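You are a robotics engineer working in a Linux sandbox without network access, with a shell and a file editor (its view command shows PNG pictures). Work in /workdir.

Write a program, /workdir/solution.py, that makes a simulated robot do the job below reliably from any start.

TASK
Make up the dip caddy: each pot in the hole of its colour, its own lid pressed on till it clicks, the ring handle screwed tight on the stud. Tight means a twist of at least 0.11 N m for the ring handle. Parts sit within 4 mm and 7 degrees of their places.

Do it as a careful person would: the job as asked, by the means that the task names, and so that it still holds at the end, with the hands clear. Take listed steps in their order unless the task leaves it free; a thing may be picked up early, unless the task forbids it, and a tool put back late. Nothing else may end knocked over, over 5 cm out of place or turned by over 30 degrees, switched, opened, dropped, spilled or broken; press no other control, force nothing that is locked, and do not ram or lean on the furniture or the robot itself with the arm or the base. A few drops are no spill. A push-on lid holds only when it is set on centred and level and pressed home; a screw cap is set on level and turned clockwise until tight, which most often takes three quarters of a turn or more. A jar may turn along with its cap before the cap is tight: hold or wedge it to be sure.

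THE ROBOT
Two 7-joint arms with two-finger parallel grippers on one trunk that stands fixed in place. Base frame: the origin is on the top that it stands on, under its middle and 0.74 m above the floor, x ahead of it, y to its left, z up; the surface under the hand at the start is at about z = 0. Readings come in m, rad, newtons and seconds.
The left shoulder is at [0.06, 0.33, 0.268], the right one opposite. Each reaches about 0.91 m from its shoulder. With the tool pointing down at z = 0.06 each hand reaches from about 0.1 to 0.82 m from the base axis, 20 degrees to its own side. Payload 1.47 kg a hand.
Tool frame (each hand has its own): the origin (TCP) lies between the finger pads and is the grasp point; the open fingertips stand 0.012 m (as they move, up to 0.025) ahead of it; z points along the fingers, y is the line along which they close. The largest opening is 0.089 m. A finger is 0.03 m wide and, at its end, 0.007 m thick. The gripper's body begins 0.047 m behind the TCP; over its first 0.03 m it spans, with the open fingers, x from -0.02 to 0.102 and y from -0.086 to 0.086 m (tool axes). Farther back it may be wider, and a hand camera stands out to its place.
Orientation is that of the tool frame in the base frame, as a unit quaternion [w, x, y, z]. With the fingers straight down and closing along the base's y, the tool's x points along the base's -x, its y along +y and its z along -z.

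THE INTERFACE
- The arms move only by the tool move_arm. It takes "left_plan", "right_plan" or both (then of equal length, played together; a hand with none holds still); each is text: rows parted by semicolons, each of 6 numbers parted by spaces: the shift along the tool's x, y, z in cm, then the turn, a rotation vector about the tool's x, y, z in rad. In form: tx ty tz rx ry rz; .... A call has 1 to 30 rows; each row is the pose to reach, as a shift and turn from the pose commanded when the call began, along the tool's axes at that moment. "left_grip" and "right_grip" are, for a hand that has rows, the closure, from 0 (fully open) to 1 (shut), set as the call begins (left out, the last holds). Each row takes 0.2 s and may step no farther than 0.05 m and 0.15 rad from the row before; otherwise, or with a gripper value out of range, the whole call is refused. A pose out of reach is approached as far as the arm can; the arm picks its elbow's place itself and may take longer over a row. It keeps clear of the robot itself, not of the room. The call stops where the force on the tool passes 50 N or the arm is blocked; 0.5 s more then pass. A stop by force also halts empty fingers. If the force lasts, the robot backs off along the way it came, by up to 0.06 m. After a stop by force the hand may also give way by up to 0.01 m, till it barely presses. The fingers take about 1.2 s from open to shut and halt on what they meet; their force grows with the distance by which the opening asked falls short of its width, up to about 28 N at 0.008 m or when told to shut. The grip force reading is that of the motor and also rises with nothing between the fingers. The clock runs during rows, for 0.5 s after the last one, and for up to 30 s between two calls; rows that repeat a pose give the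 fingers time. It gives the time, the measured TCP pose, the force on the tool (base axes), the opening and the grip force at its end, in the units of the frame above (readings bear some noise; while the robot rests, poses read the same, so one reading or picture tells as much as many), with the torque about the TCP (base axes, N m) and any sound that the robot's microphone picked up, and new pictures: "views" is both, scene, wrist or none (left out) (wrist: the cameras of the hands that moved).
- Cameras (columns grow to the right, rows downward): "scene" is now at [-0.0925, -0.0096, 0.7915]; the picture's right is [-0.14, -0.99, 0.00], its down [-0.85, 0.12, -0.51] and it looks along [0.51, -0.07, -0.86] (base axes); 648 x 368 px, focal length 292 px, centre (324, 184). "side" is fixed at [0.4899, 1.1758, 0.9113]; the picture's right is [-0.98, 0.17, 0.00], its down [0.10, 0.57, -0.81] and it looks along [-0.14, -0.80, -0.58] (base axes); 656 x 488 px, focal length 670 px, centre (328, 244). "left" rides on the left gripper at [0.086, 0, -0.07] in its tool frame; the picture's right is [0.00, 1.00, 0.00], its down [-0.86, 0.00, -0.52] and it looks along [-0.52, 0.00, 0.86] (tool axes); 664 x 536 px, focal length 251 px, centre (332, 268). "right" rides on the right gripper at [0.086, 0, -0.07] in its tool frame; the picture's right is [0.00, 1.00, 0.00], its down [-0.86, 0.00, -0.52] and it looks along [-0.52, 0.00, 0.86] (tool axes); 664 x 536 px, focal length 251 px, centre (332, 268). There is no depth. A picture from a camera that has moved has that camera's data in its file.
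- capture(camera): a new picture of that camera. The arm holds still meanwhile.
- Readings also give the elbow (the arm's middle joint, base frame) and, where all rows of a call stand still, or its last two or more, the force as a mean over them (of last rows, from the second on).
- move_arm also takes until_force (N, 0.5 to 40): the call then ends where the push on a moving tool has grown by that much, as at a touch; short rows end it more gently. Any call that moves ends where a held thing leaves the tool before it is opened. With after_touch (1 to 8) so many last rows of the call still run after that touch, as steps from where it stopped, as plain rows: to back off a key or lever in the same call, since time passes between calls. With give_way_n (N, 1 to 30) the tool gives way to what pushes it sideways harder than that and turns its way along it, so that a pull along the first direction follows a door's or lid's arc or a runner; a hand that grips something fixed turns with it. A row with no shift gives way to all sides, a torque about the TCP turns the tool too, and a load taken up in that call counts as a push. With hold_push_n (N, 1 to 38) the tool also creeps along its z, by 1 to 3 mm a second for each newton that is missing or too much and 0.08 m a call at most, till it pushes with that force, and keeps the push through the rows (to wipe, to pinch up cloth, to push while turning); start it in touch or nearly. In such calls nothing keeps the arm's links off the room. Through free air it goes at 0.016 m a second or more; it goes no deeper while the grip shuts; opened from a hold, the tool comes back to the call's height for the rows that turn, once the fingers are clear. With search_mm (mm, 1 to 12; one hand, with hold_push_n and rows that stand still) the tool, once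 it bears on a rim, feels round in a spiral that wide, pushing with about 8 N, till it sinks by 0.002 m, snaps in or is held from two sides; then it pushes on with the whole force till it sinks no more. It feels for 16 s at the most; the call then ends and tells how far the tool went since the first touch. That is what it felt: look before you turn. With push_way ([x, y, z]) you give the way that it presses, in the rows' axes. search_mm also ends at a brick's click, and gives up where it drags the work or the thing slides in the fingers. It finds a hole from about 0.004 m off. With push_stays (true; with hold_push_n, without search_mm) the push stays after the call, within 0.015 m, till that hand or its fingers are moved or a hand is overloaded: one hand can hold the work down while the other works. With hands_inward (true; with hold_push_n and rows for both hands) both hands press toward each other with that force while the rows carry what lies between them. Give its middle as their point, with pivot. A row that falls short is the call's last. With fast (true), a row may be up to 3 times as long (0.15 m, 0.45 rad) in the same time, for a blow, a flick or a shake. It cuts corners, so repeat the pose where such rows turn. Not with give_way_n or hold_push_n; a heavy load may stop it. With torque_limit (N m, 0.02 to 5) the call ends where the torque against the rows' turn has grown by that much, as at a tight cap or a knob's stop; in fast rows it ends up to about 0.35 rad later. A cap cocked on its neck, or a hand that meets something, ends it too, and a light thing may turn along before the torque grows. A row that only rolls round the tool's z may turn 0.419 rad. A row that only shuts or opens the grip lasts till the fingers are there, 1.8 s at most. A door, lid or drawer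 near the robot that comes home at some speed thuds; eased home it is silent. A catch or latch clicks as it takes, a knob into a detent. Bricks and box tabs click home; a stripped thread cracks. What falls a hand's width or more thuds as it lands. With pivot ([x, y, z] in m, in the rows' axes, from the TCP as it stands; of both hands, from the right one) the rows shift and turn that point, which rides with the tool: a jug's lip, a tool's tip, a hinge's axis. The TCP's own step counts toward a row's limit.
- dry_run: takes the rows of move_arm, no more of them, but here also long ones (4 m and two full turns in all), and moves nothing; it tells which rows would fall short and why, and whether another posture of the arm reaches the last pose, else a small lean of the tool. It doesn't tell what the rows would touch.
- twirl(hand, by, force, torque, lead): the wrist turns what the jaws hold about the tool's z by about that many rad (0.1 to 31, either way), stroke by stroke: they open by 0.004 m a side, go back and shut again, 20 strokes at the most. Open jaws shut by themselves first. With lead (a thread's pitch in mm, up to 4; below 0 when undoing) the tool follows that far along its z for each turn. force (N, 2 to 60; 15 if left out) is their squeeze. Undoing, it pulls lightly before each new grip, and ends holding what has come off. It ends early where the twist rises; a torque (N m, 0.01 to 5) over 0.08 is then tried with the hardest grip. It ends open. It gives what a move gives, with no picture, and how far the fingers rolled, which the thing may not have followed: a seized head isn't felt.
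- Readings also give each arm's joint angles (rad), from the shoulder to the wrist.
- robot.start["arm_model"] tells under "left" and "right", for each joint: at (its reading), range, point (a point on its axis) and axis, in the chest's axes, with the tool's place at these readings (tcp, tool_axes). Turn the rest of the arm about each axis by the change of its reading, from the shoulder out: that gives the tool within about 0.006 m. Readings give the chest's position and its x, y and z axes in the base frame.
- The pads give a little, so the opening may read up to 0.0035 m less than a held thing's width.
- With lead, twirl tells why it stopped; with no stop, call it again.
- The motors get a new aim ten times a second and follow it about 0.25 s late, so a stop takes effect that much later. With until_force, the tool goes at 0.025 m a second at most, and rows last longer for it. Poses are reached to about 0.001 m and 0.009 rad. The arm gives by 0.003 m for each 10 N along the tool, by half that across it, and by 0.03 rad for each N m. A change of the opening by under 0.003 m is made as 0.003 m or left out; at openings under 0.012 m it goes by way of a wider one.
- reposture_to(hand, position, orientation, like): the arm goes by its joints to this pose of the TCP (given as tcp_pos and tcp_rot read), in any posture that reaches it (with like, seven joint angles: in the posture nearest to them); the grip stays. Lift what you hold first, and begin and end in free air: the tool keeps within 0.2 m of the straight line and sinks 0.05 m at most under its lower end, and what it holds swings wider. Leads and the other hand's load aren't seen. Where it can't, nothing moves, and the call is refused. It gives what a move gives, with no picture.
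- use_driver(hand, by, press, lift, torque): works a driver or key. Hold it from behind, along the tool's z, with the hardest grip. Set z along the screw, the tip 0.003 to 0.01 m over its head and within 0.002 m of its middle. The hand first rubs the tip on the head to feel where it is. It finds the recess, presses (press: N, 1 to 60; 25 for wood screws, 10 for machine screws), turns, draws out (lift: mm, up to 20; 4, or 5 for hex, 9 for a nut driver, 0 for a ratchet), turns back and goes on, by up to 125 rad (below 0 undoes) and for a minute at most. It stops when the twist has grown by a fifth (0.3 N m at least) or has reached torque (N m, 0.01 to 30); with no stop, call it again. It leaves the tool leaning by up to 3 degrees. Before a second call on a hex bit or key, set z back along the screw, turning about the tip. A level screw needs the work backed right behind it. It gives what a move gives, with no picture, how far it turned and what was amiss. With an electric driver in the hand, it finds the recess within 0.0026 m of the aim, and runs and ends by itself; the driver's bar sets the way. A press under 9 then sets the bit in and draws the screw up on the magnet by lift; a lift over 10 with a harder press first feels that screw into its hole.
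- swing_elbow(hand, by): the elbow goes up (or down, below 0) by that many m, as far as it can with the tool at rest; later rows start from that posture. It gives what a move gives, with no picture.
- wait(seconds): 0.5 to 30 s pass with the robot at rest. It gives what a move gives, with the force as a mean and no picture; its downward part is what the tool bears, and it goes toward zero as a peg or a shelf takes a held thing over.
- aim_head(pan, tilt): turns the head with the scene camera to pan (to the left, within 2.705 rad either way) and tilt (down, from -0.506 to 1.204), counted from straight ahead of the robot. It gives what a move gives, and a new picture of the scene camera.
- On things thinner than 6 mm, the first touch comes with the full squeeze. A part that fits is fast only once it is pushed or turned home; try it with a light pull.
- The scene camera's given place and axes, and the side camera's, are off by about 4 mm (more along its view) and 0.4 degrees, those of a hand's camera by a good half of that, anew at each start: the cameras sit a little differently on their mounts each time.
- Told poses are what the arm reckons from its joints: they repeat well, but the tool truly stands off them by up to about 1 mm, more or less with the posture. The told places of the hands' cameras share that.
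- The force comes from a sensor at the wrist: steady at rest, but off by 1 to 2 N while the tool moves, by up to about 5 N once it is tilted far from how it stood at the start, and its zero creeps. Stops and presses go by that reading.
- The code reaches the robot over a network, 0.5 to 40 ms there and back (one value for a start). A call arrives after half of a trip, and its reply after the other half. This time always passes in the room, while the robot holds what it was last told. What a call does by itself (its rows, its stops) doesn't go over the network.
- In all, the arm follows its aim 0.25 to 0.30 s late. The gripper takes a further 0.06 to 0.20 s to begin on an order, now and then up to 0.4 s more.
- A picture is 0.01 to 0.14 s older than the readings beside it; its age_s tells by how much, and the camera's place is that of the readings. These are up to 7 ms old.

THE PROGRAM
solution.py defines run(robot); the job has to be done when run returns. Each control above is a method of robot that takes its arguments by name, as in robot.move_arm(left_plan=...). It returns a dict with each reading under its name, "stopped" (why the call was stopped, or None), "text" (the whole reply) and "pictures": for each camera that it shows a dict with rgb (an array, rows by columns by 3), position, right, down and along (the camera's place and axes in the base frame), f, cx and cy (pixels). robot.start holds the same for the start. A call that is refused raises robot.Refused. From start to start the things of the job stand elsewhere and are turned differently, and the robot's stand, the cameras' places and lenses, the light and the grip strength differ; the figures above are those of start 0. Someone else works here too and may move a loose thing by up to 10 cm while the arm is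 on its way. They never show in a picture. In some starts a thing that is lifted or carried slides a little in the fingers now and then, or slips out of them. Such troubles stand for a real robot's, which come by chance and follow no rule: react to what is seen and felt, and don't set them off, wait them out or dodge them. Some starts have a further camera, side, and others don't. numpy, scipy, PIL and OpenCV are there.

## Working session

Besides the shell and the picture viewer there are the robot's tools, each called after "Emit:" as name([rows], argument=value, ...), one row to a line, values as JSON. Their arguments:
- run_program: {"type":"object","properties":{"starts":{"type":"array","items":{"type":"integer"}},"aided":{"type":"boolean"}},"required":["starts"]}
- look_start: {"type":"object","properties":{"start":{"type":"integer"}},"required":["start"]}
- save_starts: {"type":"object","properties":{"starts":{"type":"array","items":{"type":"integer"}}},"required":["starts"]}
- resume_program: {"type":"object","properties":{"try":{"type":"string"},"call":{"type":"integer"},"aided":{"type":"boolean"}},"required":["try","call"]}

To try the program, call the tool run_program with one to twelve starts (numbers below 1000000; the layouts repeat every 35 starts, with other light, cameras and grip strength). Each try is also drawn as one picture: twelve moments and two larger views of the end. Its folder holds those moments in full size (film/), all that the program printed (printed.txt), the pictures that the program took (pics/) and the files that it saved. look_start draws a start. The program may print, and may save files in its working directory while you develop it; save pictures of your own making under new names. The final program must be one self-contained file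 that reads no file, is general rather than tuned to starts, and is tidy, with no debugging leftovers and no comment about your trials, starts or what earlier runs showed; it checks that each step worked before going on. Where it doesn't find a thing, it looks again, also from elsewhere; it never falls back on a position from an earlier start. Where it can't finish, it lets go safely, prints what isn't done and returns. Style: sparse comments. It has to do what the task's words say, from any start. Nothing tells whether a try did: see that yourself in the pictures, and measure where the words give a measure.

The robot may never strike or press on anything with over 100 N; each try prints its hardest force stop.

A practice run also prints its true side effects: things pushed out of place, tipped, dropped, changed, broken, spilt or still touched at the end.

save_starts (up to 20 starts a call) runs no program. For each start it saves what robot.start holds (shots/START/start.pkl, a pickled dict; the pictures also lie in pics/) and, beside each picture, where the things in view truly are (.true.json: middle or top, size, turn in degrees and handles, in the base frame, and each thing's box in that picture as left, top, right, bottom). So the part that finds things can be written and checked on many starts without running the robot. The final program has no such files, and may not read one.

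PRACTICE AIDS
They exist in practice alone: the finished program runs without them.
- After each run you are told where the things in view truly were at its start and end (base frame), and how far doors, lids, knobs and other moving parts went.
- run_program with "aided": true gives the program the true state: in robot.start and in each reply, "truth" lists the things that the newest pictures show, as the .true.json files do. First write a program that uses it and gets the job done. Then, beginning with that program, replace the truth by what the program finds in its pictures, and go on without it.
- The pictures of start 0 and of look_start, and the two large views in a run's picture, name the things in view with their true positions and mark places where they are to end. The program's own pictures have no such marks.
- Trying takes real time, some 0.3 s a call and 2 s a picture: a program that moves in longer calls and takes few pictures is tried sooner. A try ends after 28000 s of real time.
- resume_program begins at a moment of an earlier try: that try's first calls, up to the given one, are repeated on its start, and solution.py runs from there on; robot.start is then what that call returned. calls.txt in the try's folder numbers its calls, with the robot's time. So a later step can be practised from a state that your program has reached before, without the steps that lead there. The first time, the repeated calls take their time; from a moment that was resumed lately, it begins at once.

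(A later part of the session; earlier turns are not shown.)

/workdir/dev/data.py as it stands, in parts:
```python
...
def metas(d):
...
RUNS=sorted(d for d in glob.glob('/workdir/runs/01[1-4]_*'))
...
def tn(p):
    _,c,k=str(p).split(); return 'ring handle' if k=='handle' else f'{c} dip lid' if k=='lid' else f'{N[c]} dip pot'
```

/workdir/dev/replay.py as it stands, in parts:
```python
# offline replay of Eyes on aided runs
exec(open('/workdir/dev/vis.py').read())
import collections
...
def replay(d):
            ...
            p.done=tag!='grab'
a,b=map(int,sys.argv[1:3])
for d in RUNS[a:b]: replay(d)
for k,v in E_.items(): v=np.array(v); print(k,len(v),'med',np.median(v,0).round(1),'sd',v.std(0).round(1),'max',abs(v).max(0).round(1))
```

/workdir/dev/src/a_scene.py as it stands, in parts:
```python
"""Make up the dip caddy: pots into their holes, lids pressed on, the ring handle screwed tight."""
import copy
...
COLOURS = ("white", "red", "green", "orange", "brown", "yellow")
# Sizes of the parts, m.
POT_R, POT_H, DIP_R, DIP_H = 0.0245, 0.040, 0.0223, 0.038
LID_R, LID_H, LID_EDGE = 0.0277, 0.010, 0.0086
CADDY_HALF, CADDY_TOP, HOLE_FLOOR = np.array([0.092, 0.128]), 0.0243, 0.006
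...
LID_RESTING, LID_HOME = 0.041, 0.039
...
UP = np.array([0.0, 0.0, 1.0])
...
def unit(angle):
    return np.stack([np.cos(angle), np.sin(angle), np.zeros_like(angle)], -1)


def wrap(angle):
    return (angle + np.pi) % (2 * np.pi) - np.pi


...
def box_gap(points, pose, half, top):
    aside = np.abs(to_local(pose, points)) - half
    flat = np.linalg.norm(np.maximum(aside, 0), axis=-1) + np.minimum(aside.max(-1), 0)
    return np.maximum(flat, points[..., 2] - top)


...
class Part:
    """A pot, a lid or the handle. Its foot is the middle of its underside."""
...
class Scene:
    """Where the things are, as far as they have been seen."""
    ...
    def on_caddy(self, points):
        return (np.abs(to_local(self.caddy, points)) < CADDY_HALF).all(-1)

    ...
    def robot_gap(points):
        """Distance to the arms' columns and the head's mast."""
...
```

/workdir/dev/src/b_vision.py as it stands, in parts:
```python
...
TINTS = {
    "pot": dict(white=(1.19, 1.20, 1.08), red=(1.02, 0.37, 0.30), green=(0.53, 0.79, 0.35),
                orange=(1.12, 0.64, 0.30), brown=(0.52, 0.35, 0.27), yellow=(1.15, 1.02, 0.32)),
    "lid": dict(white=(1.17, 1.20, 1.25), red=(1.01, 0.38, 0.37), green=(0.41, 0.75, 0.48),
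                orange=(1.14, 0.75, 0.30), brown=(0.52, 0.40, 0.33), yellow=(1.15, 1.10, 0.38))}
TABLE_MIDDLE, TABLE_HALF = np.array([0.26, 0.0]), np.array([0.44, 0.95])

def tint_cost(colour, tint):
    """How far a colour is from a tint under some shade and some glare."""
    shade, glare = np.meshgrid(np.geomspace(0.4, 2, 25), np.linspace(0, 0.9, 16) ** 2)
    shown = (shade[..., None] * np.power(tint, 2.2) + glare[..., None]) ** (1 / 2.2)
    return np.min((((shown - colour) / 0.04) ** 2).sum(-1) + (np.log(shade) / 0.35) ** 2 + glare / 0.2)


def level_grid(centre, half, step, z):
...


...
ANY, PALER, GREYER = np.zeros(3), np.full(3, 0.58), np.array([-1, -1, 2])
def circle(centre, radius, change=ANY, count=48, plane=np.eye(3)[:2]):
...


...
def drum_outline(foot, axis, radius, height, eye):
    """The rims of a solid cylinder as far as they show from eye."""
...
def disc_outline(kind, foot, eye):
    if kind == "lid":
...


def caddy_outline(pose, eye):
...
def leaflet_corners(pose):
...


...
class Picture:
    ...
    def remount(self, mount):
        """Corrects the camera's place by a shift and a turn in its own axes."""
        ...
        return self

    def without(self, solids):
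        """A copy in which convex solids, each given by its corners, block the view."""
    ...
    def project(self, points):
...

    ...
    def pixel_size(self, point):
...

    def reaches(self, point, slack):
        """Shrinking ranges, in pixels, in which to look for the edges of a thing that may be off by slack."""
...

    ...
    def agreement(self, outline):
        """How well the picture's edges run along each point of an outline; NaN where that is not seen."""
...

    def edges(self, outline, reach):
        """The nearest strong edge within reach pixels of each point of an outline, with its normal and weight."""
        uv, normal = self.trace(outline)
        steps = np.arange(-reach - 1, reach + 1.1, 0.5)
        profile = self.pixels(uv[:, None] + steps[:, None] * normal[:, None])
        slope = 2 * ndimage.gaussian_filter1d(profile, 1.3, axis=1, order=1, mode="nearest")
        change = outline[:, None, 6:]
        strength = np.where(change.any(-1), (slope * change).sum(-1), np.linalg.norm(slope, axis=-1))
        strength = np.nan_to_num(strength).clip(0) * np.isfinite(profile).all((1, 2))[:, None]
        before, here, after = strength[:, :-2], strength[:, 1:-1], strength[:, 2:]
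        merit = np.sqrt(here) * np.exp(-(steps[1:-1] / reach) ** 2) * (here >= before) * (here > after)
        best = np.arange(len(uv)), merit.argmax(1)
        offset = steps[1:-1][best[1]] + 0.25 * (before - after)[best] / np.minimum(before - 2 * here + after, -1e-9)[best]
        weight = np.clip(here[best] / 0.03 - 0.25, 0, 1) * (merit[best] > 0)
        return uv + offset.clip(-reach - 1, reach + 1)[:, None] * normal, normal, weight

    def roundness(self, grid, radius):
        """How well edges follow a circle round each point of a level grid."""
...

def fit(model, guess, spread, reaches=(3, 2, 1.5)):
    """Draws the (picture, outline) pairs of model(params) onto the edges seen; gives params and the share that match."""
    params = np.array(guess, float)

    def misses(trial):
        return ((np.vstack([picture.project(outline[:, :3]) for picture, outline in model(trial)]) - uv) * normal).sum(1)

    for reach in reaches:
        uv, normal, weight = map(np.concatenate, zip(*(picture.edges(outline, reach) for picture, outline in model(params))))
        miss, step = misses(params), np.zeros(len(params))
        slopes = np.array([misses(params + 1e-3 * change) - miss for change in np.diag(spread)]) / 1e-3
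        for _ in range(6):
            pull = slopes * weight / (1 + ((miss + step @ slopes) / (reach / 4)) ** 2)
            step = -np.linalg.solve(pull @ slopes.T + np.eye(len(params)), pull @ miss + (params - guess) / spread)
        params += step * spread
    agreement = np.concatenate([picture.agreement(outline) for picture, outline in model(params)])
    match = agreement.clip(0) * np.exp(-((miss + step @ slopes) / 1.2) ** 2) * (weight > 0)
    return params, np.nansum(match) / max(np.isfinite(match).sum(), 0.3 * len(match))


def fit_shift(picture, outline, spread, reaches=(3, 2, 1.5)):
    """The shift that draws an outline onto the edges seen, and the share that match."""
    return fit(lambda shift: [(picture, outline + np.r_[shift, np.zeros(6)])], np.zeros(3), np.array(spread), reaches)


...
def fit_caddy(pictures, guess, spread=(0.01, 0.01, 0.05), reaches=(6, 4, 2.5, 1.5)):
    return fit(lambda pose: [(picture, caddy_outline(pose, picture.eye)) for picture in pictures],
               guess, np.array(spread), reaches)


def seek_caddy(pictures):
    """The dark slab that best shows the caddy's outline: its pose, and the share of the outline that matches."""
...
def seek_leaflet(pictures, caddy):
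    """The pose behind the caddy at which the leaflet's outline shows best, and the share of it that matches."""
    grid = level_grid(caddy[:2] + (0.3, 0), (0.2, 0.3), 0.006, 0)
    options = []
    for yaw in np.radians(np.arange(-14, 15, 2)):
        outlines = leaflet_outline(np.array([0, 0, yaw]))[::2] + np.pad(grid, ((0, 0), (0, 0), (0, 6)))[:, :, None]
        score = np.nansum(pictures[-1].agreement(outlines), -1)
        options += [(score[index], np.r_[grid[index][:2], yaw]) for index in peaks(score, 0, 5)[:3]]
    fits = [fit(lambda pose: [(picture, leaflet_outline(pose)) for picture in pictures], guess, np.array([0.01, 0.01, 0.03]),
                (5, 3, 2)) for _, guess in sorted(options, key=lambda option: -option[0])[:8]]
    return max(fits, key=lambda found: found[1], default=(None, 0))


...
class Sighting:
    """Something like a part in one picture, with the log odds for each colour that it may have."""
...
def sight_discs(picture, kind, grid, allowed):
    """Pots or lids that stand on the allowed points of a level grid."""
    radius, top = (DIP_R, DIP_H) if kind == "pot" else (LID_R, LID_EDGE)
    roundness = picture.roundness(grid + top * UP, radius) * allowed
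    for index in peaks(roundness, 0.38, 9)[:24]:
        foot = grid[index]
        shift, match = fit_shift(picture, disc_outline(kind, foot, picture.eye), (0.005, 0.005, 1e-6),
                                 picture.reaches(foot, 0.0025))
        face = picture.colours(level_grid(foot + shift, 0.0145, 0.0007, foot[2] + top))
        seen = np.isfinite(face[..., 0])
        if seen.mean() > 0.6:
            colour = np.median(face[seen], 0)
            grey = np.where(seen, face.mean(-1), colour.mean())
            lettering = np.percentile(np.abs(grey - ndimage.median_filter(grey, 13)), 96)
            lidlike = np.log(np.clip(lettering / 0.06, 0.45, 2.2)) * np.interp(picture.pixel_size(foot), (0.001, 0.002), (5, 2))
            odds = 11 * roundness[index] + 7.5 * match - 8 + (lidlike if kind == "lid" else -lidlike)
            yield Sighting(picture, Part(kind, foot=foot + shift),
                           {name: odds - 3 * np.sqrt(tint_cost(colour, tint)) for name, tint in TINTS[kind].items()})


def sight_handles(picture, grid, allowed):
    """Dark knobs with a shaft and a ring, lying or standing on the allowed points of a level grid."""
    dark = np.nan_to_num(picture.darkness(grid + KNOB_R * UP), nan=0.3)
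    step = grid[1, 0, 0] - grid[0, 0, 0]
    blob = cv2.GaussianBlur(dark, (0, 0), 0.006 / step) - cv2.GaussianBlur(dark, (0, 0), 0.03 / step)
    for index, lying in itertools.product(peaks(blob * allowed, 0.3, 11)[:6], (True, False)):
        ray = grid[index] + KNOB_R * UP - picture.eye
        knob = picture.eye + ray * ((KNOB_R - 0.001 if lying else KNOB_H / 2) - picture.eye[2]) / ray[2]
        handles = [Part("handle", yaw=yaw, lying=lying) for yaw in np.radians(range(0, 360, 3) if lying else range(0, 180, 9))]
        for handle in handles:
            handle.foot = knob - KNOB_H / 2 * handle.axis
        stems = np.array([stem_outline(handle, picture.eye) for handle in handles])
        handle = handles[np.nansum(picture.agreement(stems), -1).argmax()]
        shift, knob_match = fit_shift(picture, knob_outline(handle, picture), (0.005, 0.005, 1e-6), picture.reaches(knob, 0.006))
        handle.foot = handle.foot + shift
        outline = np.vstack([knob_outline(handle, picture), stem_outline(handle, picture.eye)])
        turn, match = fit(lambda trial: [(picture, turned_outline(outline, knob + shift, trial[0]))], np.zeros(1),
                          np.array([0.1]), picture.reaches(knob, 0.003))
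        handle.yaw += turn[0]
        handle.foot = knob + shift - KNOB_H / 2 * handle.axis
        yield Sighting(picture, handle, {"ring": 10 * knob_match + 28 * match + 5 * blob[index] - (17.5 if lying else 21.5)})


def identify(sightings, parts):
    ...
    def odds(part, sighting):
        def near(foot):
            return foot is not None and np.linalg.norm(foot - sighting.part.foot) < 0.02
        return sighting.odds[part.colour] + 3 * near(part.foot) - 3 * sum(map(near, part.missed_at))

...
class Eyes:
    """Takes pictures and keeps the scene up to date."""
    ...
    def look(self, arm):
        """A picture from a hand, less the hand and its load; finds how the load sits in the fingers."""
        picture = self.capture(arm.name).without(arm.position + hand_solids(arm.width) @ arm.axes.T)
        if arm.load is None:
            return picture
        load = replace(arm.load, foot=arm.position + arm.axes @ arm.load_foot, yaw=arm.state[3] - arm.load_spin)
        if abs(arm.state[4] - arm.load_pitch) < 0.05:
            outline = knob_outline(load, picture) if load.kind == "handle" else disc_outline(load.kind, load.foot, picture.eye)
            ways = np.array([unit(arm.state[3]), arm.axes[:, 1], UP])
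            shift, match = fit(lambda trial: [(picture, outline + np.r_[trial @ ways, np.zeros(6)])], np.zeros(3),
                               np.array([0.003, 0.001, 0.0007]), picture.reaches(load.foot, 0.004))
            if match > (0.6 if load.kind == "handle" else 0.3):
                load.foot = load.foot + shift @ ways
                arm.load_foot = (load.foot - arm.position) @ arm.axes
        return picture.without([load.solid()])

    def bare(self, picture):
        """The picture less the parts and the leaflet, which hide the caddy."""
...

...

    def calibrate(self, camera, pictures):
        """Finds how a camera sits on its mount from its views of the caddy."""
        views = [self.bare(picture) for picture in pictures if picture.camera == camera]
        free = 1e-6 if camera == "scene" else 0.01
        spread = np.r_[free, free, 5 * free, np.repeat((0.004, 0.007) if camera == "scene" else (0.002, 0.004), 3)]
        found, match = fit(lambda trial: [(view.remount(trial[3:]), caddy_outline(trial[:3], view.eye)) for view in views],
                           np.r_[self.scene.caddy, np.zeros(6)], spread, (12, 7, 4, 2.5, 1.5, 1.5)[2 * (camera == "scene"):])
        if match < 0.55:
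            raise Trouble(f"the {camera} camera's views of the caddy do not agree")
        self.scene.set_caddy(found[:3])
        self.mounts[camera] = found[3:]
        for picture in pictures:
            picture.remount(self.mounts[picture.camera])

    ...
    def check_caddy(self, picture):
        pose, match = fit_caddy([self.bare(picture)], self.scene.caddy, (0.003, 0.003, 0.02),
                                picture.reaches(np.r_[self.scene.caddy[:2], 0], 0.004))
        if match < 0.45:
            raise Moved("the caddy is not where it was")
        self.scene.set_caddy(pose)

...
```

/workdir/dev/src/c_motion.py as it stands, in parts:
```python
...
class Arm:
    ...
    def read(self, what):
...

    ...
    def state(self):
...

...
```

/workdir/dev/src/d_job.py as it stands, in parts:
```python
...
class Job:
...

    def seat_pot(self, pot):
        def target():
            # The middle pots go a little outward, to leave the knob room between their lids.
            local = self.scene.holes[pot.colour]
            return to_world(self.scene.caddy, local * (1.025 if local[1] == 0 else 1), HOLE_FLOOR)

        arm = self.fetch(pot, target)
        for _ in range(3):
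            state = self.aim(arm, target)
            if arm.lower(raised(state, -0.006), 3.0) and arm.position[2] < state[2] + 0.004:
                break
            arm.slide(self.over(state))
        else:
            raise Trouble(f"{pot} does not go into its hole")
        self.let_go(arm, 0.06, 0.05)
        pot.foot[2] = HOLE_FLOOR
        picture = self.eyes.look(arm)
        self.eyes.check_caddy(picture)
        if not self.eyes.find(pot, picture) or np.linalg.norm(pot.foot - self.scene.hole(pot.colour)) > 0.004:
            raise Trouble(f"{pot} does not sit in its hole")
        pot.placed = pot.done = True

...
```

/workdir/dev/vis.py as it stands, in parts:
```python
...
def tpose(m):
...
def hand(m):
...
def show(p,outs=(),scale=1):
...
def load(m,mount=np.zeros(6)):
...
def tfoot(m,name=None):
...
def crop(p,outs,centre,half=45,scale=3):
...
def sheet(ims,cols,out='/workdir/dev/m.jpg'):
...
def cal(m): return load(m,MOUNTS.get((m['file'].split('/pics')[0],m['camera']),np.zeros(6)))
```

```bash
cd /workdir && cat > /tmp/e.py <<'E'
exec(open('/workdir/dev/vis.py').read())
import collections
A=collections.defaultdict(list)
for d in RUNS[8:]:
  cnt=collections.Counter()
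  for m in metas(d):
    k=m['part'].split()[-1]
    if m['tag'] in('survey','calibrate') or k=='handle': continue
    cnt[m['tag'],m['part']]+=1
    if cnt[m['tag'],m['part']]>1: continue
    p=cal(m); t=m['truth'][tn(m['part'])]; f=tfoot(m)
    if t.get('tilt',0)>1: continue
    if not m['held']: f[2]={'grab':0,'seat_pot':HOLE_FLOOR,'press':LID_RESTING}[m['tag']]
    s=(p.eye-f)*(1,1,0); s/=np.linalg.norm(s); pl=np.array([s,np.cross(UP,s)])
    arcs={'pot':[('near',DIP_H,DIP_R,0),('far',DIP_H,DIP_R,24),('side',DIP_H,DIP_R,12),('side',DIP_H,DIP_R,36)],'lid':[('nearlow',0,LID_R,0),('neartop',LID_EDGE,LID_R,0),('far',LID_EDGE,LID_R,24),('side',LID_EDGE,LID_R,12),('side',LID_EDGE,LID_R,36)]}[k]
    for name,z,r,i in arcs:
        o=circle(f+z*UP,r,GREYER if k=='pot' else ANY,plane=pl)[np.arange(i-4,i+5)]; uv,n,w=p.edges(o,.0017/p.pixel_size(f))
        if (w>.5).sum()<5: continue
        base=p.project(o[:,:3]); out=(o[:,:3]-f)*(1,1,0)/r
        dr=((p.project(o[:,:3]+1e-3*out)-base)*n).sum(1); dz=((p.project(o[:,:3]+1e-3*UP)-base)*n).sum(1)
        A[k,name,'white' in m['part'],m['tag']].append([np.median((((uv-base)*n).sum(1)/dr)[w>.5]),np.median(dz/dr)])
for k in sorted(A): v=np.array(A[k]); print(k,len(v),'dr',np.median(v[:,0]).round(2),'sd',v[:,0].std().round(2),'dz/dr',np.median(v[:,1]).round(2))
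E
python3 /tmp/e.py
```

```text
('lid', 'far', False, 'aim') 72 dr -0.23 sd 0.91 dz/dr 1.37
('lid', 'far', False, 'grab') 71 dr -0.45 sd 0.7 dz/dr 0.79
('lid', 'far', False, 'press') 73 dr -0.42 sd 0.61 dz/dr 0.87
('lid', 'far', True, 'aim') 13 dr 0.31 sd 1.07 dz/dr 1.35
('lid', 'far', True, 'grab') 14 dr -0.01 sd 0.72 dz/dr 0.78
('lid', 'far', True, 'press') 14 dr -0.19 sd 0.54 dz/dr 0.86
('lid', 'nearlow', False, 'aim') 72 dr 0.61 sd 0.6 dz/dr -0.62
('lid', 'nearlow', False, 'grab') 72 dr 0.38 sd 0.57 dz/dr -0.37
('lid', 'nearlow', False, 'press') 73 dr 0.6 sd 0.51 dz/dr -0.41
('lid', 'nearlow', True, 'aim') 14 dr 0.26 sd 0.61 dz/dr -0.61
('lid', 'nearlow', True, 'grab') 14 dr -0.03 sd 0.7 dz/dr -0.37
('lid', 'nearlow', True, 'press') 14 dr 0.55 sd 0.45 dz/dr -0.4
('lid', 'neartop', False, 'aim') 69 dr 0.06 sd 0.51 dz/dr -0.68
('lid', 'neartop', False, 'grab') 73 dr 0.13 sd 0.6 dz/dr -0.39
('lid', 'neartop', False, 'press') 73 dr 0.54 sd 0.58 dz/dr -0.43
('lid', 'neartop', True, 'aim') 14 dr 0.02 sd 0.59 dz/dr -0.67
('lid', 'neartop', True, 'grab') 14 dr 0.14 sd 0.68 dz/dr -0.39
('lid', 'neartop', True, 'press') 14 dr 0.42 sd 0.5 dz/dr -0.43
('lid', 'side', False, 'grab') 145 dr -0.05 sd 0.53 dz/dr 0.2
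('lid', 'side', False, 'press') 146 dr -0.17 sd 0.57 dz/dr 0.22
('lid', 'side', True, 'aim') 1 dr 0.92 sd 0.0 dz/dr 0.24
('lid', 'side', True, 'grab') 28 dr 0.09 sd 0.56 dz/dr 0.19
('lid', 'side', True, 'press') 28 dr 0.13 sd 0.59 dz/dr 0.21
('pot', 'far', False, 'aim') 72 dr -1.47 sd 1.18 dz/dr 1.4
('pot', 'far', False, 'grab') 75 dr -0.81 sd 0.64 dz/dr 0.78
('pot', 'far', False, 'seat_pot') 75 dr -0.75 sd 0.57 dz/dr 0.84
('pot', 'far', False, 'set_on_table') 1 dr -1.0 sd 0.0 dz/dr 1.43
('pot', 'far', True, 'aim') 15 dr -1.79 sd 0.62 dz/dr 1.39
('pot', 'far', True, 'grab') 15 dr -0.25 sd 0.58 dz/dr 0.78
('pot', 'far', True, 'seat_pot') 15 dr -0.08 sd 0.53 dz/dr 0.84
('pot', 'near', False, 'aim') 72 dr -0.52 sd 0.75 dz/dr -0.81
('pot', 'near', False, 'grab') 74 dr -0.08 sd 0.53 dz/dr -0.45
('pot', 'near', False, 'seat_pot') 75 dr 0.01 sd 0.54 dz/dr -0.48
('pot', 'near', False, 'set_on_table') 1 dr -1.19 sd 0.0 dz/dr -0.81
('pot', 'near', True, 'aim') 15 dr -0.28 sd 0.54 dz/dr -0.8
('pot', 'near', True, 'grab') 15 dr 0.19 sd 0.44 dz/dr -0.45
('pot', 'near', True, 'seat_pot') 15 dr 0.35 sd 0.55 dz/dr -0.48
('pot', 'side', False, 'grab') 150 dr 0.37 sd 0.49 dz/dr 0.17
('pot', 'side', False, 'seat_pot') 149 dr 0.47 sd 0.55 dz/dr 0.18
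('pot', 'side', True, 'grab') 28 dr 0.74 sd 0.37 dz/dr 0.17
('pot', 'side', True, 'seat_pot') 30 dr 0.7 sd 0.33 dz/dr 0.18
```

```bash
cd /workdir && python3 - <<'E'
s=open('dev/src/a_scene.py').read()
s=s.replace("0.0245, 0.040, 0.0223, 0.038","0.0245, 0.040, 0.0227, 0.0378").replace("0.0277, 0.010, 0.0086","0.0277, 0.010, 0.0083")
open('dev/src/a_scene.py','w').write(s)
s=open('dev/src/b_vision.py').read()
s=s.replace('''        return drum_outline(foot, UP, LID_R, LID_EDGE, eye)
    return circle(foot + DIP_H * UP, DIP_R, GREYER)
''','''        return drum_outline(foot - 0.0008 * UP, UP, LID_R, LID_EDGE + 0.0008, eye)
    # The rim hides the near edge of the dip, so that the edge seen is higher there.
    bearing = np.arctan2(*(eye - foot)[1::-1])
    return circle(foot + DIP_H * UP, DIP_R, GREYER, plane=np.array([unit(bearing) + 0.055 * UP, unit(bearing + np.pi / 2)]))
''')
s=s.replace('''        strength = np.nan_to_num(strength).clip(0) * np.isfinite(profile).all((1, 2))[:, None]
''','''        strength = np.nan_to_num(strength).clip(0)
''').replace('''        weight = np.clip(here[best] / 0.03 - 0.25, 0, 1) * (merit[best] > 0)
        return uv + offset.clip(-reach - 1, reach + 1)[:, None] * normal, normal, weight
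''','''        seen = np.isfinite(profile).all((1, 2))
        weight = np.clip(here[best] / 0.03 - 0.25, 0, 1) * (merit[best] > 0) * seen
        return uv + offset.clip(-reach - 1, reach + 1)[:, None] * normal, normal, weight, seen
''').replace('''"""The nearest strong edge within reach pixels of each point of an outline, with its normal and weight."""''','''"""For each point of an outline: the nearest strong edge within reach pixels, normal, weight, and if it is in view."""''')
s=s.replace('''        uv, normal, weight = map(np.concatenate, zip(*(picture.edges(outline, reach) for picture, outline in model(params))))
''','''        edges = [picture.edges(outline, reach) for picture, outline in model(params)]
        uv, normal, weight, seen = map(np.concatenate, zip(*edges))
''').replace('''    agreement = np.concatenate([picture.agreement(outline) for picture, outline in model(params)])
    match = agreement.clip(0) * np.exp(-((miss + step @ slopes) / 1.2) ** 2) * (weight > 0)
    return params, np.nansum(match) / max(np.isfinite(match).sum(), 0.3 * len(match))
''','''    along = np.concatenate([np.where(outline[:, 6:].any(1), 1, picture.agreement(outline)) for picture, outline in model(params)])
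    match = along.clip(0) * np.exp(-((miss + step @ slopes) / 1.2) ** 2) * weight
    return params, np.nansum(match) / max(seen.sum(), 0.2 * len(seen))
''')
s=s.replace("(np.log(shade) / 0.35) ** 2","(np.log(shade) / 0.5) ** 2")
s=s.replace('''            lettering = np.percentile(np.abs(grey - ndimage.median_filter(grey, 13)), 96)
''','''            detail = grey - ndimage.median_filter(grey, 13)
            lettering = np.percentile(np.maximum(-detail, detail / 2), 96)
''')
s=s.replace('''            odds = 11 * roundness[index] + 7.5 * match - 8 + (lidlike if kind == "lid" else -lidlike)
''','''            odds = 11 * roundness[index] + 7.5 * match - 8 + (lidlike if kind == "lid" else -lidlike)
            FEAT[:] = roundness[index], match, lettering, picture.pixel_size(foot), colour
''').replace('''        yield Sighting(picture, handle, {"ring"''','''        FEAT[:] = knob_match, match, blob[index], lying
        yield Sighting(picture, handle, {"ring"''')+'\nFEAT = []\n'
open('dev/src/b_vision.py','w').write(s)
E
cat > /tmp/c.py <<'E'
exec(open('/workdir/dev/vis.py').read())
import collections
rows=[]; hrows=[]; k0=int(sys.argv[1])
for d in RUNS[5+k0::2]:
  M=metas(d); S=[m for m in M if m['tag']=='survey'][:9]; cnt=collections.Counter(); X=[]
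  for m in M:
    cnt[m['tag'],m['part']]+=1
    if m['tag'] in('grab','seat_pot','press') and cnt[m['tag'],m['part']]<2+m['part'].endswith('handle'): X.append(m)
  for m in S+X:
    T=S[8]['truth'] if m['tag']=='survey' else m['truth']; mm=dict(m,truth=T); p=cal(m); cad=tpose(mm)
    if m['camera']=='scene':
        q,_=fit(lambda t:[(p.remount(t),caddy_outline(cad,p.eye))],np.zeros(6),np.repeat((.004,.007),3),(4,2.5,1.5,1.5)); p.remount(q)
    t=T['leaflet']; p=p.without([leaflet_corners(np.r_[t['centre'][:2],np.radians(t['yaw']+90)])]); sc=Scene(); sc.caddy=cad
    things={(k,c):tfoot(mm,f'the {c} {k}') for k in ('pot','lid') for c in COLOURS if tn(f'the {c} {k}') in T}
    area=(p.eye,.32,.0015) if p.eye[2]<.3 else (TABLE_MIDDLE,TABLE_HALF,.0025); table=level_grid(*area,0)
    free=(box_gap(table-UP,cad,CADDY_HALF,0)>.01)&(sc.robot_gap(table)>.01)
    jobs=[('pot',table,free),('lid',table,free)]
    for kind,level in (('pot',HOLE_FLOOR),('lid',LID_RESTING)):
        g=level_grid(cad,.18,area[2],level); jobs.append((kind,g,sc.on_caddy(g)))
    for kind,g,a in jobs:
        for s in sight_discs(p,kind,g,a):
            lab=next((k for k,v in things.items() if k[0]==kind and np.linalg.norm(v-s.part.foot)<.01),None)
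            rows.append(dict(file=m['file'],tag=m['tag'],kind=kind,lab=lab,foot=s.part.foot,f=list(FEAT),cost=[tint_cost(FEAT[4],TINTS[kind][c]) for c in COLOURS],target=m['part']))
    if 'ring handle' in T and (m['tag']=='survey' or m['part'].endswith('handle')):
        f=tfoot(mm,'the ring handle'); t=T['ring handle']; ly=t['tilt']>45
        for s in sight_handles(p,table,free):
            ok=np.linalg.norm(s.part.foot-f)<.012 and s.part.lying==ly and (not ly or abs(wrap(s.part.yaw-np.radians(t['yaw']-90)))<.17)
            hrows.append((ok,list(FEAT),m['tag'],m['file'][14:],s.part.foot.round(2)))
pickle.dump((rows,hrows),open(f'/tmp/rows{k0}.pkl','wb'))
E
export OMP_NUM_THREADS=1; time (python3 /tmp/c.py 0 & python3 /tmp/c.py 1; wait)
cat > /tmp/d.py <<'E'
import pickle,numpy as np
from scipy.optimize import minimize
np.set_printoptions(suppress=True,linewidth=170)
A,B=[pickle.load(open(f'/tmp/rows{k}.pkl','rb')) for k in (0,1)]; R=A[0]+B[0]; H=A[1]+B[1]; C="white red green orange brown yellow".split()
def lr(X,Y): return minimize(lambda w:np.logaddexp(0,-(2*Y-1)*(X@w)).sum()+.005*w@w,np.zeros(X.shape[1])).x
for kind in('pot','lid'):
    X=[];Y=[];I=[]
    for r in R:
        if r['kind']!=kind: continue
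        rd,ma,let,px,_=r['f']; l=np.log(np.clip(let/.05,.45,2.2)); cl=np.interp(px,(.001,.002),(1,0))
        for c,cost in zip(C,r['cost']): X.append([1,rd,ma,np.sqrt(cost),l,l*cl]); Y.append(r['lab']==(kind,c)); I.append((r,c))
    X=np.array(X);Y=np.array(Y); w=lr(X,Y); s=X@w
    print(kind,w.round(1),'true',np.percentile(s[Y],[1,5,20,50,90]).round(1),'false top',np.sort(s[~Y])[::-1][[0,3,10,30,100,300]].round(1),Y.sum())
    for i in np.argsort(-np.where(Y,-99,s))[:5]:
        r,c=I[i]; print('  FP',c,r['lab'],r['file'][14:],X[i,1:].round(2),s[i].round(1),r['foot'].round(3))
    T=np.array([r['target']==f'the {c} {kind}' and r['tag']!='survey' for r,c in I])
    for i in np.argsort(np.where(Y&T,s,99))[:5]:
        r,c=I[i]; print('  weak',c,r['tag'],r['file'][14:],X[i,1:].round(2),s[i].round(1))
X=np.array([[1,*h[1]] for h in H],float); Y=np.array([h[0] for h in H]); w=lr(X,Y); s=X@w
print('handle',w.round(1),Y.sum(),np.percentile(s[Y],[1,5,20,50,90]).round(1))
for i in np.argsort(-np.where(Y,-99,s))[:5]: print('  FP',s[i].round(1),X[i,1:].round(2),*H[i][2:])
T=np.array([h[2]=='grab' for h in H]); print((Y&T).sum())
for i in np.argsort(np.where(Y&T,s,99))[:5]: print('  weak',s[i].round(1),X[i,1:].round(2),*H[i][2:])
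E
python3 /tmp/d.py
```

```text
pot [ 1.1 -0.2  3.3 -2.6 -3.5  0.6] true [-8.4 -1.8  1.6  3.4  5.1] false top [ 2.7  1.7  1.2  0.3 -0.5 -1.4] 1459
  FP red None 014_start34/pics/162_left.png [ 0.55  0.67  0.78 -0.47 -0.26] 2.7 [0.251 0.086 0.006]
  FP orange None 013_start19/pics/1262_right.png [ 0.78  0.66  1.33 -0.8  -0.8 ] 2.0 [ 0.408 -0.416  0.   ]
  FP brown None 013_start23/pics/038_scene.png [ 0.46  0.46  1.36 -0.8  -0.  ] 1.8 [-0.003  0.535 -0.   ]
  FP brown None 013_start28/pics/033_right.png [ 0.38  0.24  1.04 -0.8  -0.24] 1.7 [ 0.235 -0.701  0.   ]
  FP orange None 014_start54/pics/227_right.png [ 0.76  0.69  1.52 -0.8  -0.8 ] 1.6 [ 0.407 -0.417  0.   ]
  weak brown grab 013_start20/pics/212_right.png [0.73 0.84 1.47 0.5  0.5 ] -1.5
  weak white grab 013_start32/pics/069_left.png [ 0.55  0.81  2.64 -0.79 -0.79] -0.9
  weak green grab 014_start33/pics/112_right.png [0.68 0.95 1.48 0.27 0.27] -0.5
  weak brown grab 013_start24/pics/145_right.png [0.7  0.96 1.27 0.48 0.48] -0.5
  weak red grab 013_start38/pics/116_right.png [0.64 0.96 1.4  0.3  0.3 ] -0.3
lid [-9.1  7.1 12.5 -2.9  2.3  1.2] true [-3.9 -0.8  3.   5.5  8. ] false top [ 6.1  3.1  1.7  0.4 -1.  -2.6] 1182
  FP red None 014_start55/pics/313_right.png [0.77 0.83 1.14 0.79 0.79] 6.1 [ 0.51  -0.342  0.   ]
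  FP brown None 013_start32/pics/108_right.png [0.76 0.77 0.56 0.06 0.06] 4.4 [0.379 0.081 0.   ]
  FP white None 014_start54/pics/281_right.png [0.75 0.73 1.1  0.45 0.27] 3.4 [ 0.114 -0.123  0.041]
  FP brown ('lid', 'white') 013_start20/pics/008_left.png [0.79 0.92 2.29 0.79 0.  ] 3.1 [ 0.165 -0.362 -0.   ]
  FP brown ('lid', 'white') 013_start19/pics/1249_right.png [0.79 0.8  2.14 0.79 0.79] 3.1 [ 0.108 -0.114  0.041]
  weak orange press 013_start20/pics/373_right.png [ 0.4   0.13  1.64 -0.31 -0.31] -10.6
  weak white press 014_start73/pics/206_left.png [0.4  0.21 0.98 0.79 0.79] -3.8
  weak orange press 013_start20/pics/373_right.png [0.69 0.7  1.67 0.17 0.17] 0.3
  weak orange press 013_start28/pics/291_right.png [0.75 0.72 1.86 0.15 0.15] 0.4
  weak brown press 013_start32/pics/377_right.png [0.57 0.52 0.96 0.79 0.79] 1.4
handle [-29.9  19.5  14.1   9.3   5.2] 96 [-1.6  0.1  1.4  4.1  7.9]
  FP 3.2 [0.65 0.63 0.66 1.  ] survey 013_start13/pics/016_left.png [0.17 0.19 0.02]
  FP 2.2 [0.59 0.65 0.67 1.  ] survey 014_start34/pics/020_left.png [0.18 0.3  0.02]
  FP 0.5 [0.91 0.38 0.79 0.  ] survey 013_start23/pics/038_scene.png [ 0.35 -0.39 -0.  ]
  FP 0.4 [0.61 0.45 0.73 1.  ] survey 014_start55/pics/039_scene.png [0.12 0.19 0.02]
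  FP -0.1 [0.9  0.34 0.8  0.  ] survey 013_start28/pics/040_scene.png [ 0.46 -0.23 -0.  ]
34
  weak 0.2 [0.61 0.46 0.68 1.  ] grab 013_start26/pics/447_right.png [0.33 0.26 0.02]
  weak 0.4 [0.62 0.46 0.7  1.  ] grab 013_start38/pics/2396_right.png [0.3  0.2  0.02]
  weak 0.7 [0.84 0.49 0.78 0.  ] grab 014_start33/pics/542_right.png [ 0.4  -0.49 -0.  ]
  weak 0.7 [0.66 0.43 0.7  1.  ] grab 013_start20/pics/437_right.png [ 0.42 -0.29  0.02]
  weak 0.8 [0.88 0.47 0.74 0.  ] grab 014_start1/pics/367_right.png [ 0.26  0.08 -0.  ]
real	2m11.147s
user	4m18.738s
sys	0m0.851s
```

```bash
cd /workdir && python3 - <<'E'
s=open('dev/src/b_vision.py').read()
s=s.replace("def fit(model, guess, spread, reaches=(3, 2, 1.5)):","def fit(model, guess, spread, reaches, in_view=0.7):").replace("0.2 * len(seen))","in_view * len(seen))")
s=s.replace("def fit_shift(picture, outline, spread, reaches=(3, 2, 1.5)):","def fit_shift(picture, outline, spread, reaches):")
s=s.replace("guess, np.array(spread), reaches)\n\n\ndef seek_caddy","guess, np.array(spread), reaches, 0.15)\n\n\ndef seek_caddy")
s=s.replace("(5, 3, 2)) for _, guess","(5, 3, 2), 0.1) for _, guess").replace("picture.reaches(load.foot, 0.004))","picture.reaches(load.foot, 0.004), 0.4)").replace('''[2 * (camera == "scene"):])''','''[2 * (camera == "scene"):], 0.1)''')
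s=s.replace('''            detail = grey - ndimage.median_filter(grey, 13)
            lettering = np.percentile(np.maximum(-detail, detail / 2), 96)
''','''            lettering = np.percentile(np.abs(grey - ndimage.median_filter(grey, 13)), 96)
''')
open('dev/src/b_vision.py','w').write(s)
s=open('/tmp/c.py').read()
s=s.replace("np.repeat((.004,.007),3),(4,2.5,1.5,1.5))","np.repeat((.004,.007),3),(4,2.5,1.5,1.5),.1)")
s=s.replace("        for s in sight_discs(p,kind,g,a):\n","        got=set()\n        for s in sight_discs(p,kind,g,a):\n").replace("            rows.append(dict(","""            if lab and (lab in got or np.linalg.norm(things[lab]-s.part.foot)>.006 or lab[0]=='pot' and np.linalg.norm((things[lab]-things.get(('lid',lab[1]),9))[:2])<.01): continue
            got.add(lab)
            rows.append(dict(""")
open('/tmp/c.py','w').write(s)
s=open('/tmp/d.py').read()
s=s.replace("l=np.log(np.clip(let/.05,.45,2.2)); cl=np.interp(px,(.001,.002),(1,0))","cl=np.interp(px,(.001,.002),(1,0))").replace("for c,cost in zip(C,r['cost']): X.append(","for c,cost in zip(C,r['cost']): l=np.log(np.clip(let/((.06 if c in('orange','yellow') else .12)*(.7+.3*cl)),.45,2.2)); X.append(")
open('/tmp/d.py','w').write(s)
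E
export OMP_NUM_THREADS=1; (python3 /tmp/c.py 0 & python3 /tmp/c.py 1; wait); python3 /tmp/d.py
```

```text
pot [-3.9  6.9  7.5 -4.9 -5.7 -1.5] true [-2.6  0.9  4.1  7.1 10.5] false top [ 5.7  2.6  0.9 -0.1 -1.6 -3.4] 1326
  FP orange None 013_start19/pics/1262_right.png [ 0.78  0.66  1.33 -0.8  -0.8 ] 5.7 [ 0.408 -0.416  0.   ]
  FP orange None 014_start54/pics/227_right.png [ 0.76  0.69  1.52 -0.8  -0.8 ] 4.8 [ 0.407 -0.417  0.   ]
  FP red None 014_start34/pics/162_left.png [ 0.55  0.54  0.78 -0.6  -0.33] 4.0 [0.251 0.086 0.006]
  FP white None 014_start48/pics/161_left.png [ 0.39  0.29  0.72 -0.71 -0.71] 2.6 [0.261 0.073 0.006]
  FP orange None 013_start19/pics/1367_right.png [ 0.63  0.47  1.59 -0.8  -0.74] 1.9 [ 0.399 -0.419  0.   ]
  weak white grab 013_start32/pics/069_left.png [ 0.55  0.81  2.64 -0.8  -0.8 ] -1.2
  weak yellow seat_pot 013_start20/pics/241_right.png [ 0.6   0.93  1.45 -0.05 -0.05] 0.4
  weak white seat_pot 014_start54/pics/086_left.png [ 0.56  0.79  2.16 -0.8  -0.8 ] 1.1
  weak brown grab 013_start20/pics/212_right.png [ 0.73  0.84  1.47 -0.13 -0.13] 1.1
  weak yellow grab 013_start20/pics/229_right.png [0.7  0.97 1.33 0.06 0.06] 1.3
lid [-10.8   6.8  16.3  -3.4   3.2   1.2] true [-2.7  0.2  3.7  6.6  9.8] false top [ 7.5  3.3  1.3 -0.1 -1.5 -3.3] 1136
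  FP red None 014_start55/pics/313_right.png [0.77 0.83 1.14 0.79 0.79] 7.5 [ 0.51  -0.342  0.   ]
  FP brown ('lid', 'white') 013_start20/pics/008_left.png [0.79 0.92 2.29 0.7  0.  ] 4.0 [ 0.165 -0.362 -0.   ]
  FP brown ('lid', 'white') 013_start19/pics/1249_right.png [0.79 0.8  2.14 0.79 0.79] 3.9 [ 0.108 -0.114  0.041]
  FP brown ('lid', 'white') 013_start28/pics/207_left.png [0.75 0.8  2.2  0.79 0.79] 3.3 [0.336 0.23  0.041]
  FP brown None 013_start32/pics/108_right.png [ 0.76  0.77  0.56 -0.4  -0.4 ] 3.2 [0.379 0.081 0.   ]
  weak orange press 013_start28/pics/291_right.png [ 0.75  0.72  1.86 -0.03 -0.03] -0.4
  weak orange press 013_start20/pics/373_right.png [0.69 0.7  1.67 0.13 0.13] 0.2
  weak brown press 013_start32/pics/377_right.png [0.57 0.52 0.96 0.79 0.79] 1.8
  weak brown press 013_start24/pics/311_right.png [0.55 0.52 0.74 0.79 0.79] 2.4
  weak brown press 013_start20/pics/400_right.png [0.57 0.57 0.96 0.79 0.79] 2.5
handle [-25.8  12.2  28.1   4.8   3.6] 96 [-0.5  1.   2.   5.   8.7]
  FP 1.5 [0.61 0.45 0.73 1.  ] survey 014_start55/pics/039_scene.png [0.12 0.19 0.02]
  FP 0.8 [0.65 0.42 0.66 1.  ] survey 013_start13/pics/016_left.png [0.17 0.19 0.02]
  FP -0.3 [0.91 0.38 0.79 0.  ] survey 013_start23/pics/038_scene.png [ 0.35 -0.39 -0.  ]
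  FP -0.5 [0.6  0.38 0.72 1.  ] survey 013_start23/pics/031_right.png [ 0.34 -0.4   0.02]
  FP -1.1 [0.58 0.38 0.68 1.  ] survey 013_start13/pics/026_right.png [ 0.49 -0.53  0.02]
34
  weak 1.2 [0.69 0.41 0.72 1.  ] grab 013_start32/pics/417_right.png [ 0.27 -0.7   0.02]
  weak 1.3 [0.66 0.43 0.7  1.  ] grab 013_start20/pics/437_right.png [ 0.42 -0.29  0.02]
  weak 1.3 [0.91 0.43 0.8  0.  ] grab 014_start30/pics/535_right.png [0.36 0.03 0.  ]
  weak 1.4 [0.67 0.43 0.69 1.  ] grab 013_start12/pics/422_right.png [0.39 0.24 0.02]
  weak 1.5 [0.88 0.45 0.78 0.  ] grab 013_start19/pics/1381_right.png [ 0.39 -0.05 -0.  ]
```

```bash
cd /workdir && cat > /tmp/e.py <<'E'
exec(open('/workdir/dev/vis.py').read())
ims=[]
for f,pt in (('013_start19/pics/1262_right.png',(.408,-.416,.04)),('014_start34/pics/162_left.png',(.251,.086,.044)),('014_start48/pics/161_left.png',(.261,.073,.044)),('013_start32/pics/108_right.png',(.379,.081,.01)),('014_start55/pics/039_scene.png',(.12,.19,.02)),('013_start13/pics/016_left.png',(.17,.19,.02)),('013_start32/pics/069_left.png',None),('013_start28/pics/291_right.png',None)):
    m=[m for m in metas('/workdir/runs/'+f.split('/')[0]) if m['file'].endswith(f)][0]; p=cal(m); pt=np.array(pt) if pt else tfoot(m)+.03*UP
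    ims.append(crop(p,[circle(pt,.023,count=16)],pt,half=70,scale=2))
sheet(ims,4)
E
python3 /tmp/e.py
```

```text
(no output)
```

View /workdir/dev/m.jpg

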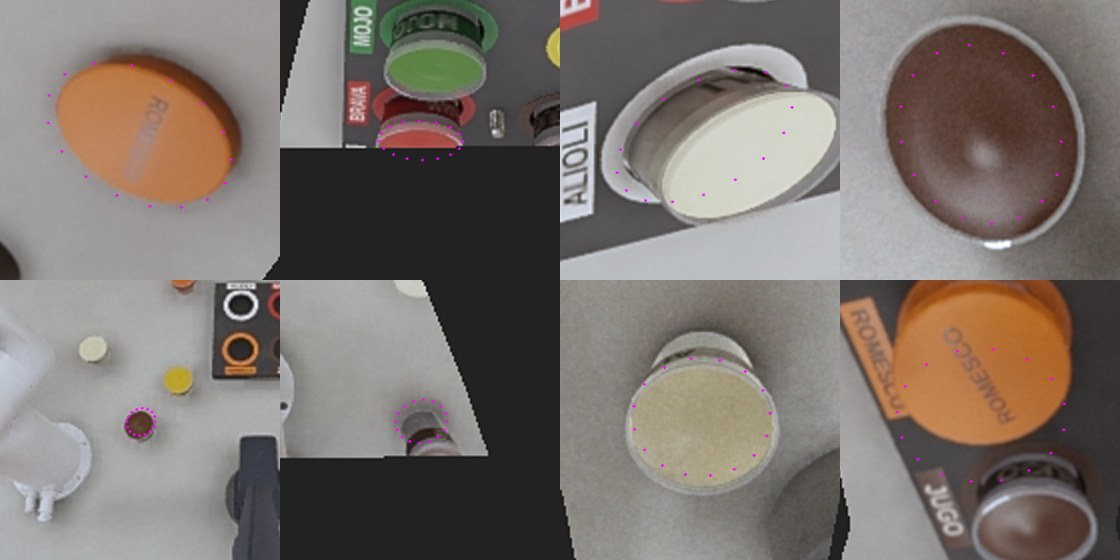

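```bash
cd /workdir && python3 - <<'E'
s=open('dev/src/b_vision.py').read()
a=s.index('            lidlike = np.log('); b=s.index('def sight_handles')
s=s[:a]+'''            close, odds = np.interp(picture.pixel_size(foot), (0.001, 0.002), (1, 0.7)), {}
            for name, tint in TINTS[kind].items():
                lidlike = 5.5 * close * np.log(np.clip(lettering / (close * LETTERING[name]), 0.45, 2.2))
                odds[name] = (7 * roundness[index] + 12 * match - 3.8 * np.sqrt(tint_cost(colour, tint)) - 8.3
                              + (lidlike if kind == "lid" else -lidlike))
            yield Sighting(picture, Part(kind, foot=foot + shift), odds)


'''+s[b:]
s=s.replace("TABLE_MIDDLE, TABLE_HALF =","""# A face with more fine contrast than this bears a lid's lettering.
LETTERING = dict(white=0.11, red=0.12, green=0.12, orange=0.06, brown=0.12, yellow=0.06)
TABLE_MIDDLE, TABLE_HALF =""")
s=s.replace("        FEAT[:] = knob_match, match, blob[index], lying\n","").replace("\nFEAT = []\n","")
s=s.replace("10 * knob_match + 28 * match + 5 * blob[index] - (17.5 if lying else 21.5)","12 * knob_match + 28 * match + 5 * blob[index] - (22 if lying else 25.5)")
s=s.replace("+ 3 * near(part.foot)","+ 4 * near(part.foot)").replace("if match < 0.45:\n            raise Moved","if match < 0.5:\n            raise Moved")
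open('dev/src/b_vision.py','w').write(s)
s=open('dev/replay.py').read()
s=s.replace("a,b=map(int,sys.argv[1:3])\nfor d in RUNS[a:b]: replay(d)\n","""_fit=fit
def fit(*a):
    r=_fit(*a); fn=sys._getframe(1); n=fn.f_code.co_name
    if n=='fit_caddy' and fn.f_back.f_code.co_name=='check_caddy' or n=='calibrate': MT[n].append(r[1])
    if n=='look': MT[n,fn.f_locals['load'].kind,len(MT)*0+(fn.f_locals['arm'].state[2]>.14)].append(r[1])
    return r
MT=collections.defaultdict(list)
for d in eval('RUNS['+sys.argv[1]+']'): replay(d)
for k,v in MT.items(): print('match',k,np.percentile(v,[0,5,25,50,95]).round(2))
""")
open('dev/replay.py','w').write(s)
E
export OMP_NUM_THREADS=1; time (python3 dev/replay.py 5::2 > /tmp/o1 2>&1 & python3 dev/replay.py 6::2 > /tmp/o2 2>&1; wait); cat /tmp/o1; grep ^01 /tmp/o2
```

```text
013_start23 the green pot seat_pot err [-1.6 -4.  -0. ] s/119_left.png
013_start23 the green lid aim err [-5.   2.7] /250_right.png
013_start32 the orange pot aim err [ 2.5 -0.2] s/135_left.png
013_start32 the brown pot aim load err [-5.  -0.  -0.5] s/154_left.png
013_start32 the brown pot aim err [ 5.5 -0.8] s/154_left.png
014_start48 the ring handle grab err [ 2.9 -1.9  0. ] /347_right.png
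014_start55 the white lid aim err [ 2.6 -2.3] /293_right.png
014_start55 the caddy is not where it was /300_right.png
014_start55 the red lid grab err [-9.5  8.2  0. ] /313_right.png
match calibrate [0.84 0.85 0.89 0.9  0.96]
match ('look', 'pot', np.int64(0)) [0.35 0.55 0.74 0.81 0.9 ]
match fit_caddy [0.5  0.7  0.79 0.84 0.92]
match ('look', 'lid', np.int64(0)) [0.41 0.56 0.63 0.69 0.79]
match ('look', 'handle', np.int64(0)) [0.45 0.5  0.55 0.6  0.74]
match ('look', 'handle', np.int64(1)) [0.21 0.24 0.32 0.47 0.92]
leaflet 9 med [ 4.8  0.3 -4.3] sd [ 5.4  1.5 18.4] max [18.6  3.4 29.5]
time 9 med [15.] sd [1.1] max [16.5]
('stock', 'pot') 54 med [ 0.1  0.3 -0. ] sd [0.9 1.1 0. ] max [2.6 3.9 0. ]
('stock', 'lid') 54 med [ 0.  -0.3 -0. ] sd [0.9 0.9 0. ] max [2.2 3.1 0. ]
('stock', 'handle') 9 med [0.3 0.1 0. ] sd [1.2 0.7 0. ] max [2.1 1.4 0. ]
('grab', 'pot') 60 med [0.  0.1 0. ] sd [0.5 0.5 0. ] max [1.2 2.2 0. ]
('load', 'aim', 'pot') 53 med [-0.6 -0.1 -0.5] sd [1.  0.4 0.4] max [5.  1.  1.7]
('aim', 'pot') 53 med [0.5 0.1] sd [1.  0.5] max [5.5 1.5]
('seat_pot', 'pot') 53 med [ 0.2 -0.1  0. ] sd [0.6 0.8 0. ] max [1.6 4.  0. ]
('grab', 'lid') 58 med [0.1 0.  0. ] sd [1.4 1.3 0. ] max [9.5 8.2 0. ]
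('load', 'aim', 'lid') 53 med [0.3 0.2 0.2] sd [0.7 0.6 0.5] max [2.6 1.8 1.3]
('aim', 'lid') 53 med [-0.2  0.1] sd [1.  0.8] max [5.  2.7]
('press', 'lid') 53 med [0.4 0.3 0. ] sd [0.6 0.7 0. ] max [1.5 1.7 0. ]
('grab', 'handle') 20 med [0.1 0.  0. ] sd [1.  0.9 0. ] max [2.9 1.9 0. ]
('load', 'set_on_table', 'handle') 5 med [0.5 0.5 0.2] sd [1.2 0.9 0.5] max [2.4 2.  1. ]
('load unseen', 'set_on_table', 'handle') 6 med [0.] sd [0.] max [0]
('load', 'mount_handle', 'handle') 9 med [ 0.6  0.3 -0.1] sd [0.6 0.7 0.7] max [1.9 1.3 1.4]
('load unseen', 'aim', 'handle') 10 med [0.] sd [0.] max [0]
('aim', 'handle') 10 med [-0.1  0.2] sd [0.6 0.8] max [1.  1.5]
013_start20 the red lid grab err [-8.   1.9 -0. ] /298_right.png
013_start20 the caddy is not where it was /341_right.png
013_start38 the yellow pot aim err [ 2.6 -0.7] s/194_left.png
014_start30 the orange lid aim load err [-3.  -0.2 -1.4] /405_right.png
014_start30 the orange lid aim err [ 2.5 -0.2] /405_right.png
014_start73 the white pot seat_pot err [3.6 0.5 0. ] s/087_left.png
real	5m8.963s
user	9m58.127s
sys	0m2.753s
```

```bash
cd /workdir && cat > /tmp/e.py <<'E'
exec(open('/workdir/dev/vis.py').read())
ims=[]
def get(r,n): return [m for m in metas('/workdir/runs/'+r) if os.path.basename(m['file']).startswith(n+'_')][0]
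for r,n in (('013_start23','119'),('014_start73','087')):
    m=get(r,n); p=cal(m); f=tfoot(m); g=level_grid(tpose(m),.18,.0015,HOLE_FLOOR); c=m['part'].split()[1]
    S=sorted((s for s in sight_discs(p,'pot',g,1) if np.linalg.norm(s.part.foot-f)<.02),key=lambda s:-s.odds[c])
    print([(((s.part.foot-f)*1e3).round(1),round(float(s.odds[c]),1)) for s in S])
    ims.append(crop(p,[disc_outline('pot',S[0].part.foot,p.eye)],f+.03*UP,half=66,scale=3))
for r,n in (('013_start32','154'),('014_start30','405')):
    m=get(r,n); p=cal(m); f=tfoot(m); k=m['part'].split()[-1]; P,R,w=hand(m); h=np.arctan2(R[0,1],-R[1,1]); ways=np.array([unit(h),R[:,1],UP]); o=disc_outline(k,f,p.eye)
    for x in (-.004,-.002,0,.002,.004):
        sh,ma=fit(lambda t:[(p,o+np.r_[t@ways,np.zeros(6)])],np.array([x,0,0]),np.array([.003,.001,.0007]),p.reaches(f,.004),.4); print(x,(sh*1e3).round(1),round(ma,2),end='; ')
    print(); ims.append(cv2.resize(crop(p,[o],f+.02*UP,half=99,scale=2),(396,396)))
for r,n in (('014_start55','300'),('013_start20','341')):
    m=get(r,n); sc=Scene(); sc.caddy=tpose(m); ey=Eyes(None,sc)
    for q in sc.parts[:12]: q.foot=tfoot(m,str(q))
    p=ey.bare(cal(m)); pose,match=fit_caddy([p],sc.caddy,(.003,.003,.02),p.reaches(np.r_[sc.caddy[:2],0],.004)); o=caddy_outline(pose,p.eye); print(m['tag'],(pose-sc.caddy)*1e3,match)
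    ims.append(show(cal(m),[o[p.edges(o,1.5)[3]]])[:396,134:530])
sheet(ims,3)
E
python3 /tmp/e.py
```

```text
[(array([-0.4,  0.4,  0. ]), 5.7)]
[(array([3.4, 0.4, 0. ]), 3.7)]
-0.004 [-4.3  0.  -0. ] 0.36; -0.002 [-0.4  0.2 -0.6] 0.84; 0 [-0.3  0.2 -0.6] 0.84; 0.002 [-0.3  0.2 -0.5] 0.83; 0.004 [3.5 0.4 0.3] 0.42; 
-0.004 [-2.5 -0.4 -0.8] 0.4; -0.002 [-2.3 -0.3 -0.6] 0.39; 0 [-2.1 -0.3 -0.6] 0.35; 0.002 [-1.8 -0.2 -0.5] 0.34; 0.004 [4.1 0.2 0.8] 0.22; 
press [-0.72116902 -1.73834062 -1.70470725] 0.7732729441610542
aim [0.07929962 0.42026422 0.69082507] 0.6918393966779777
```

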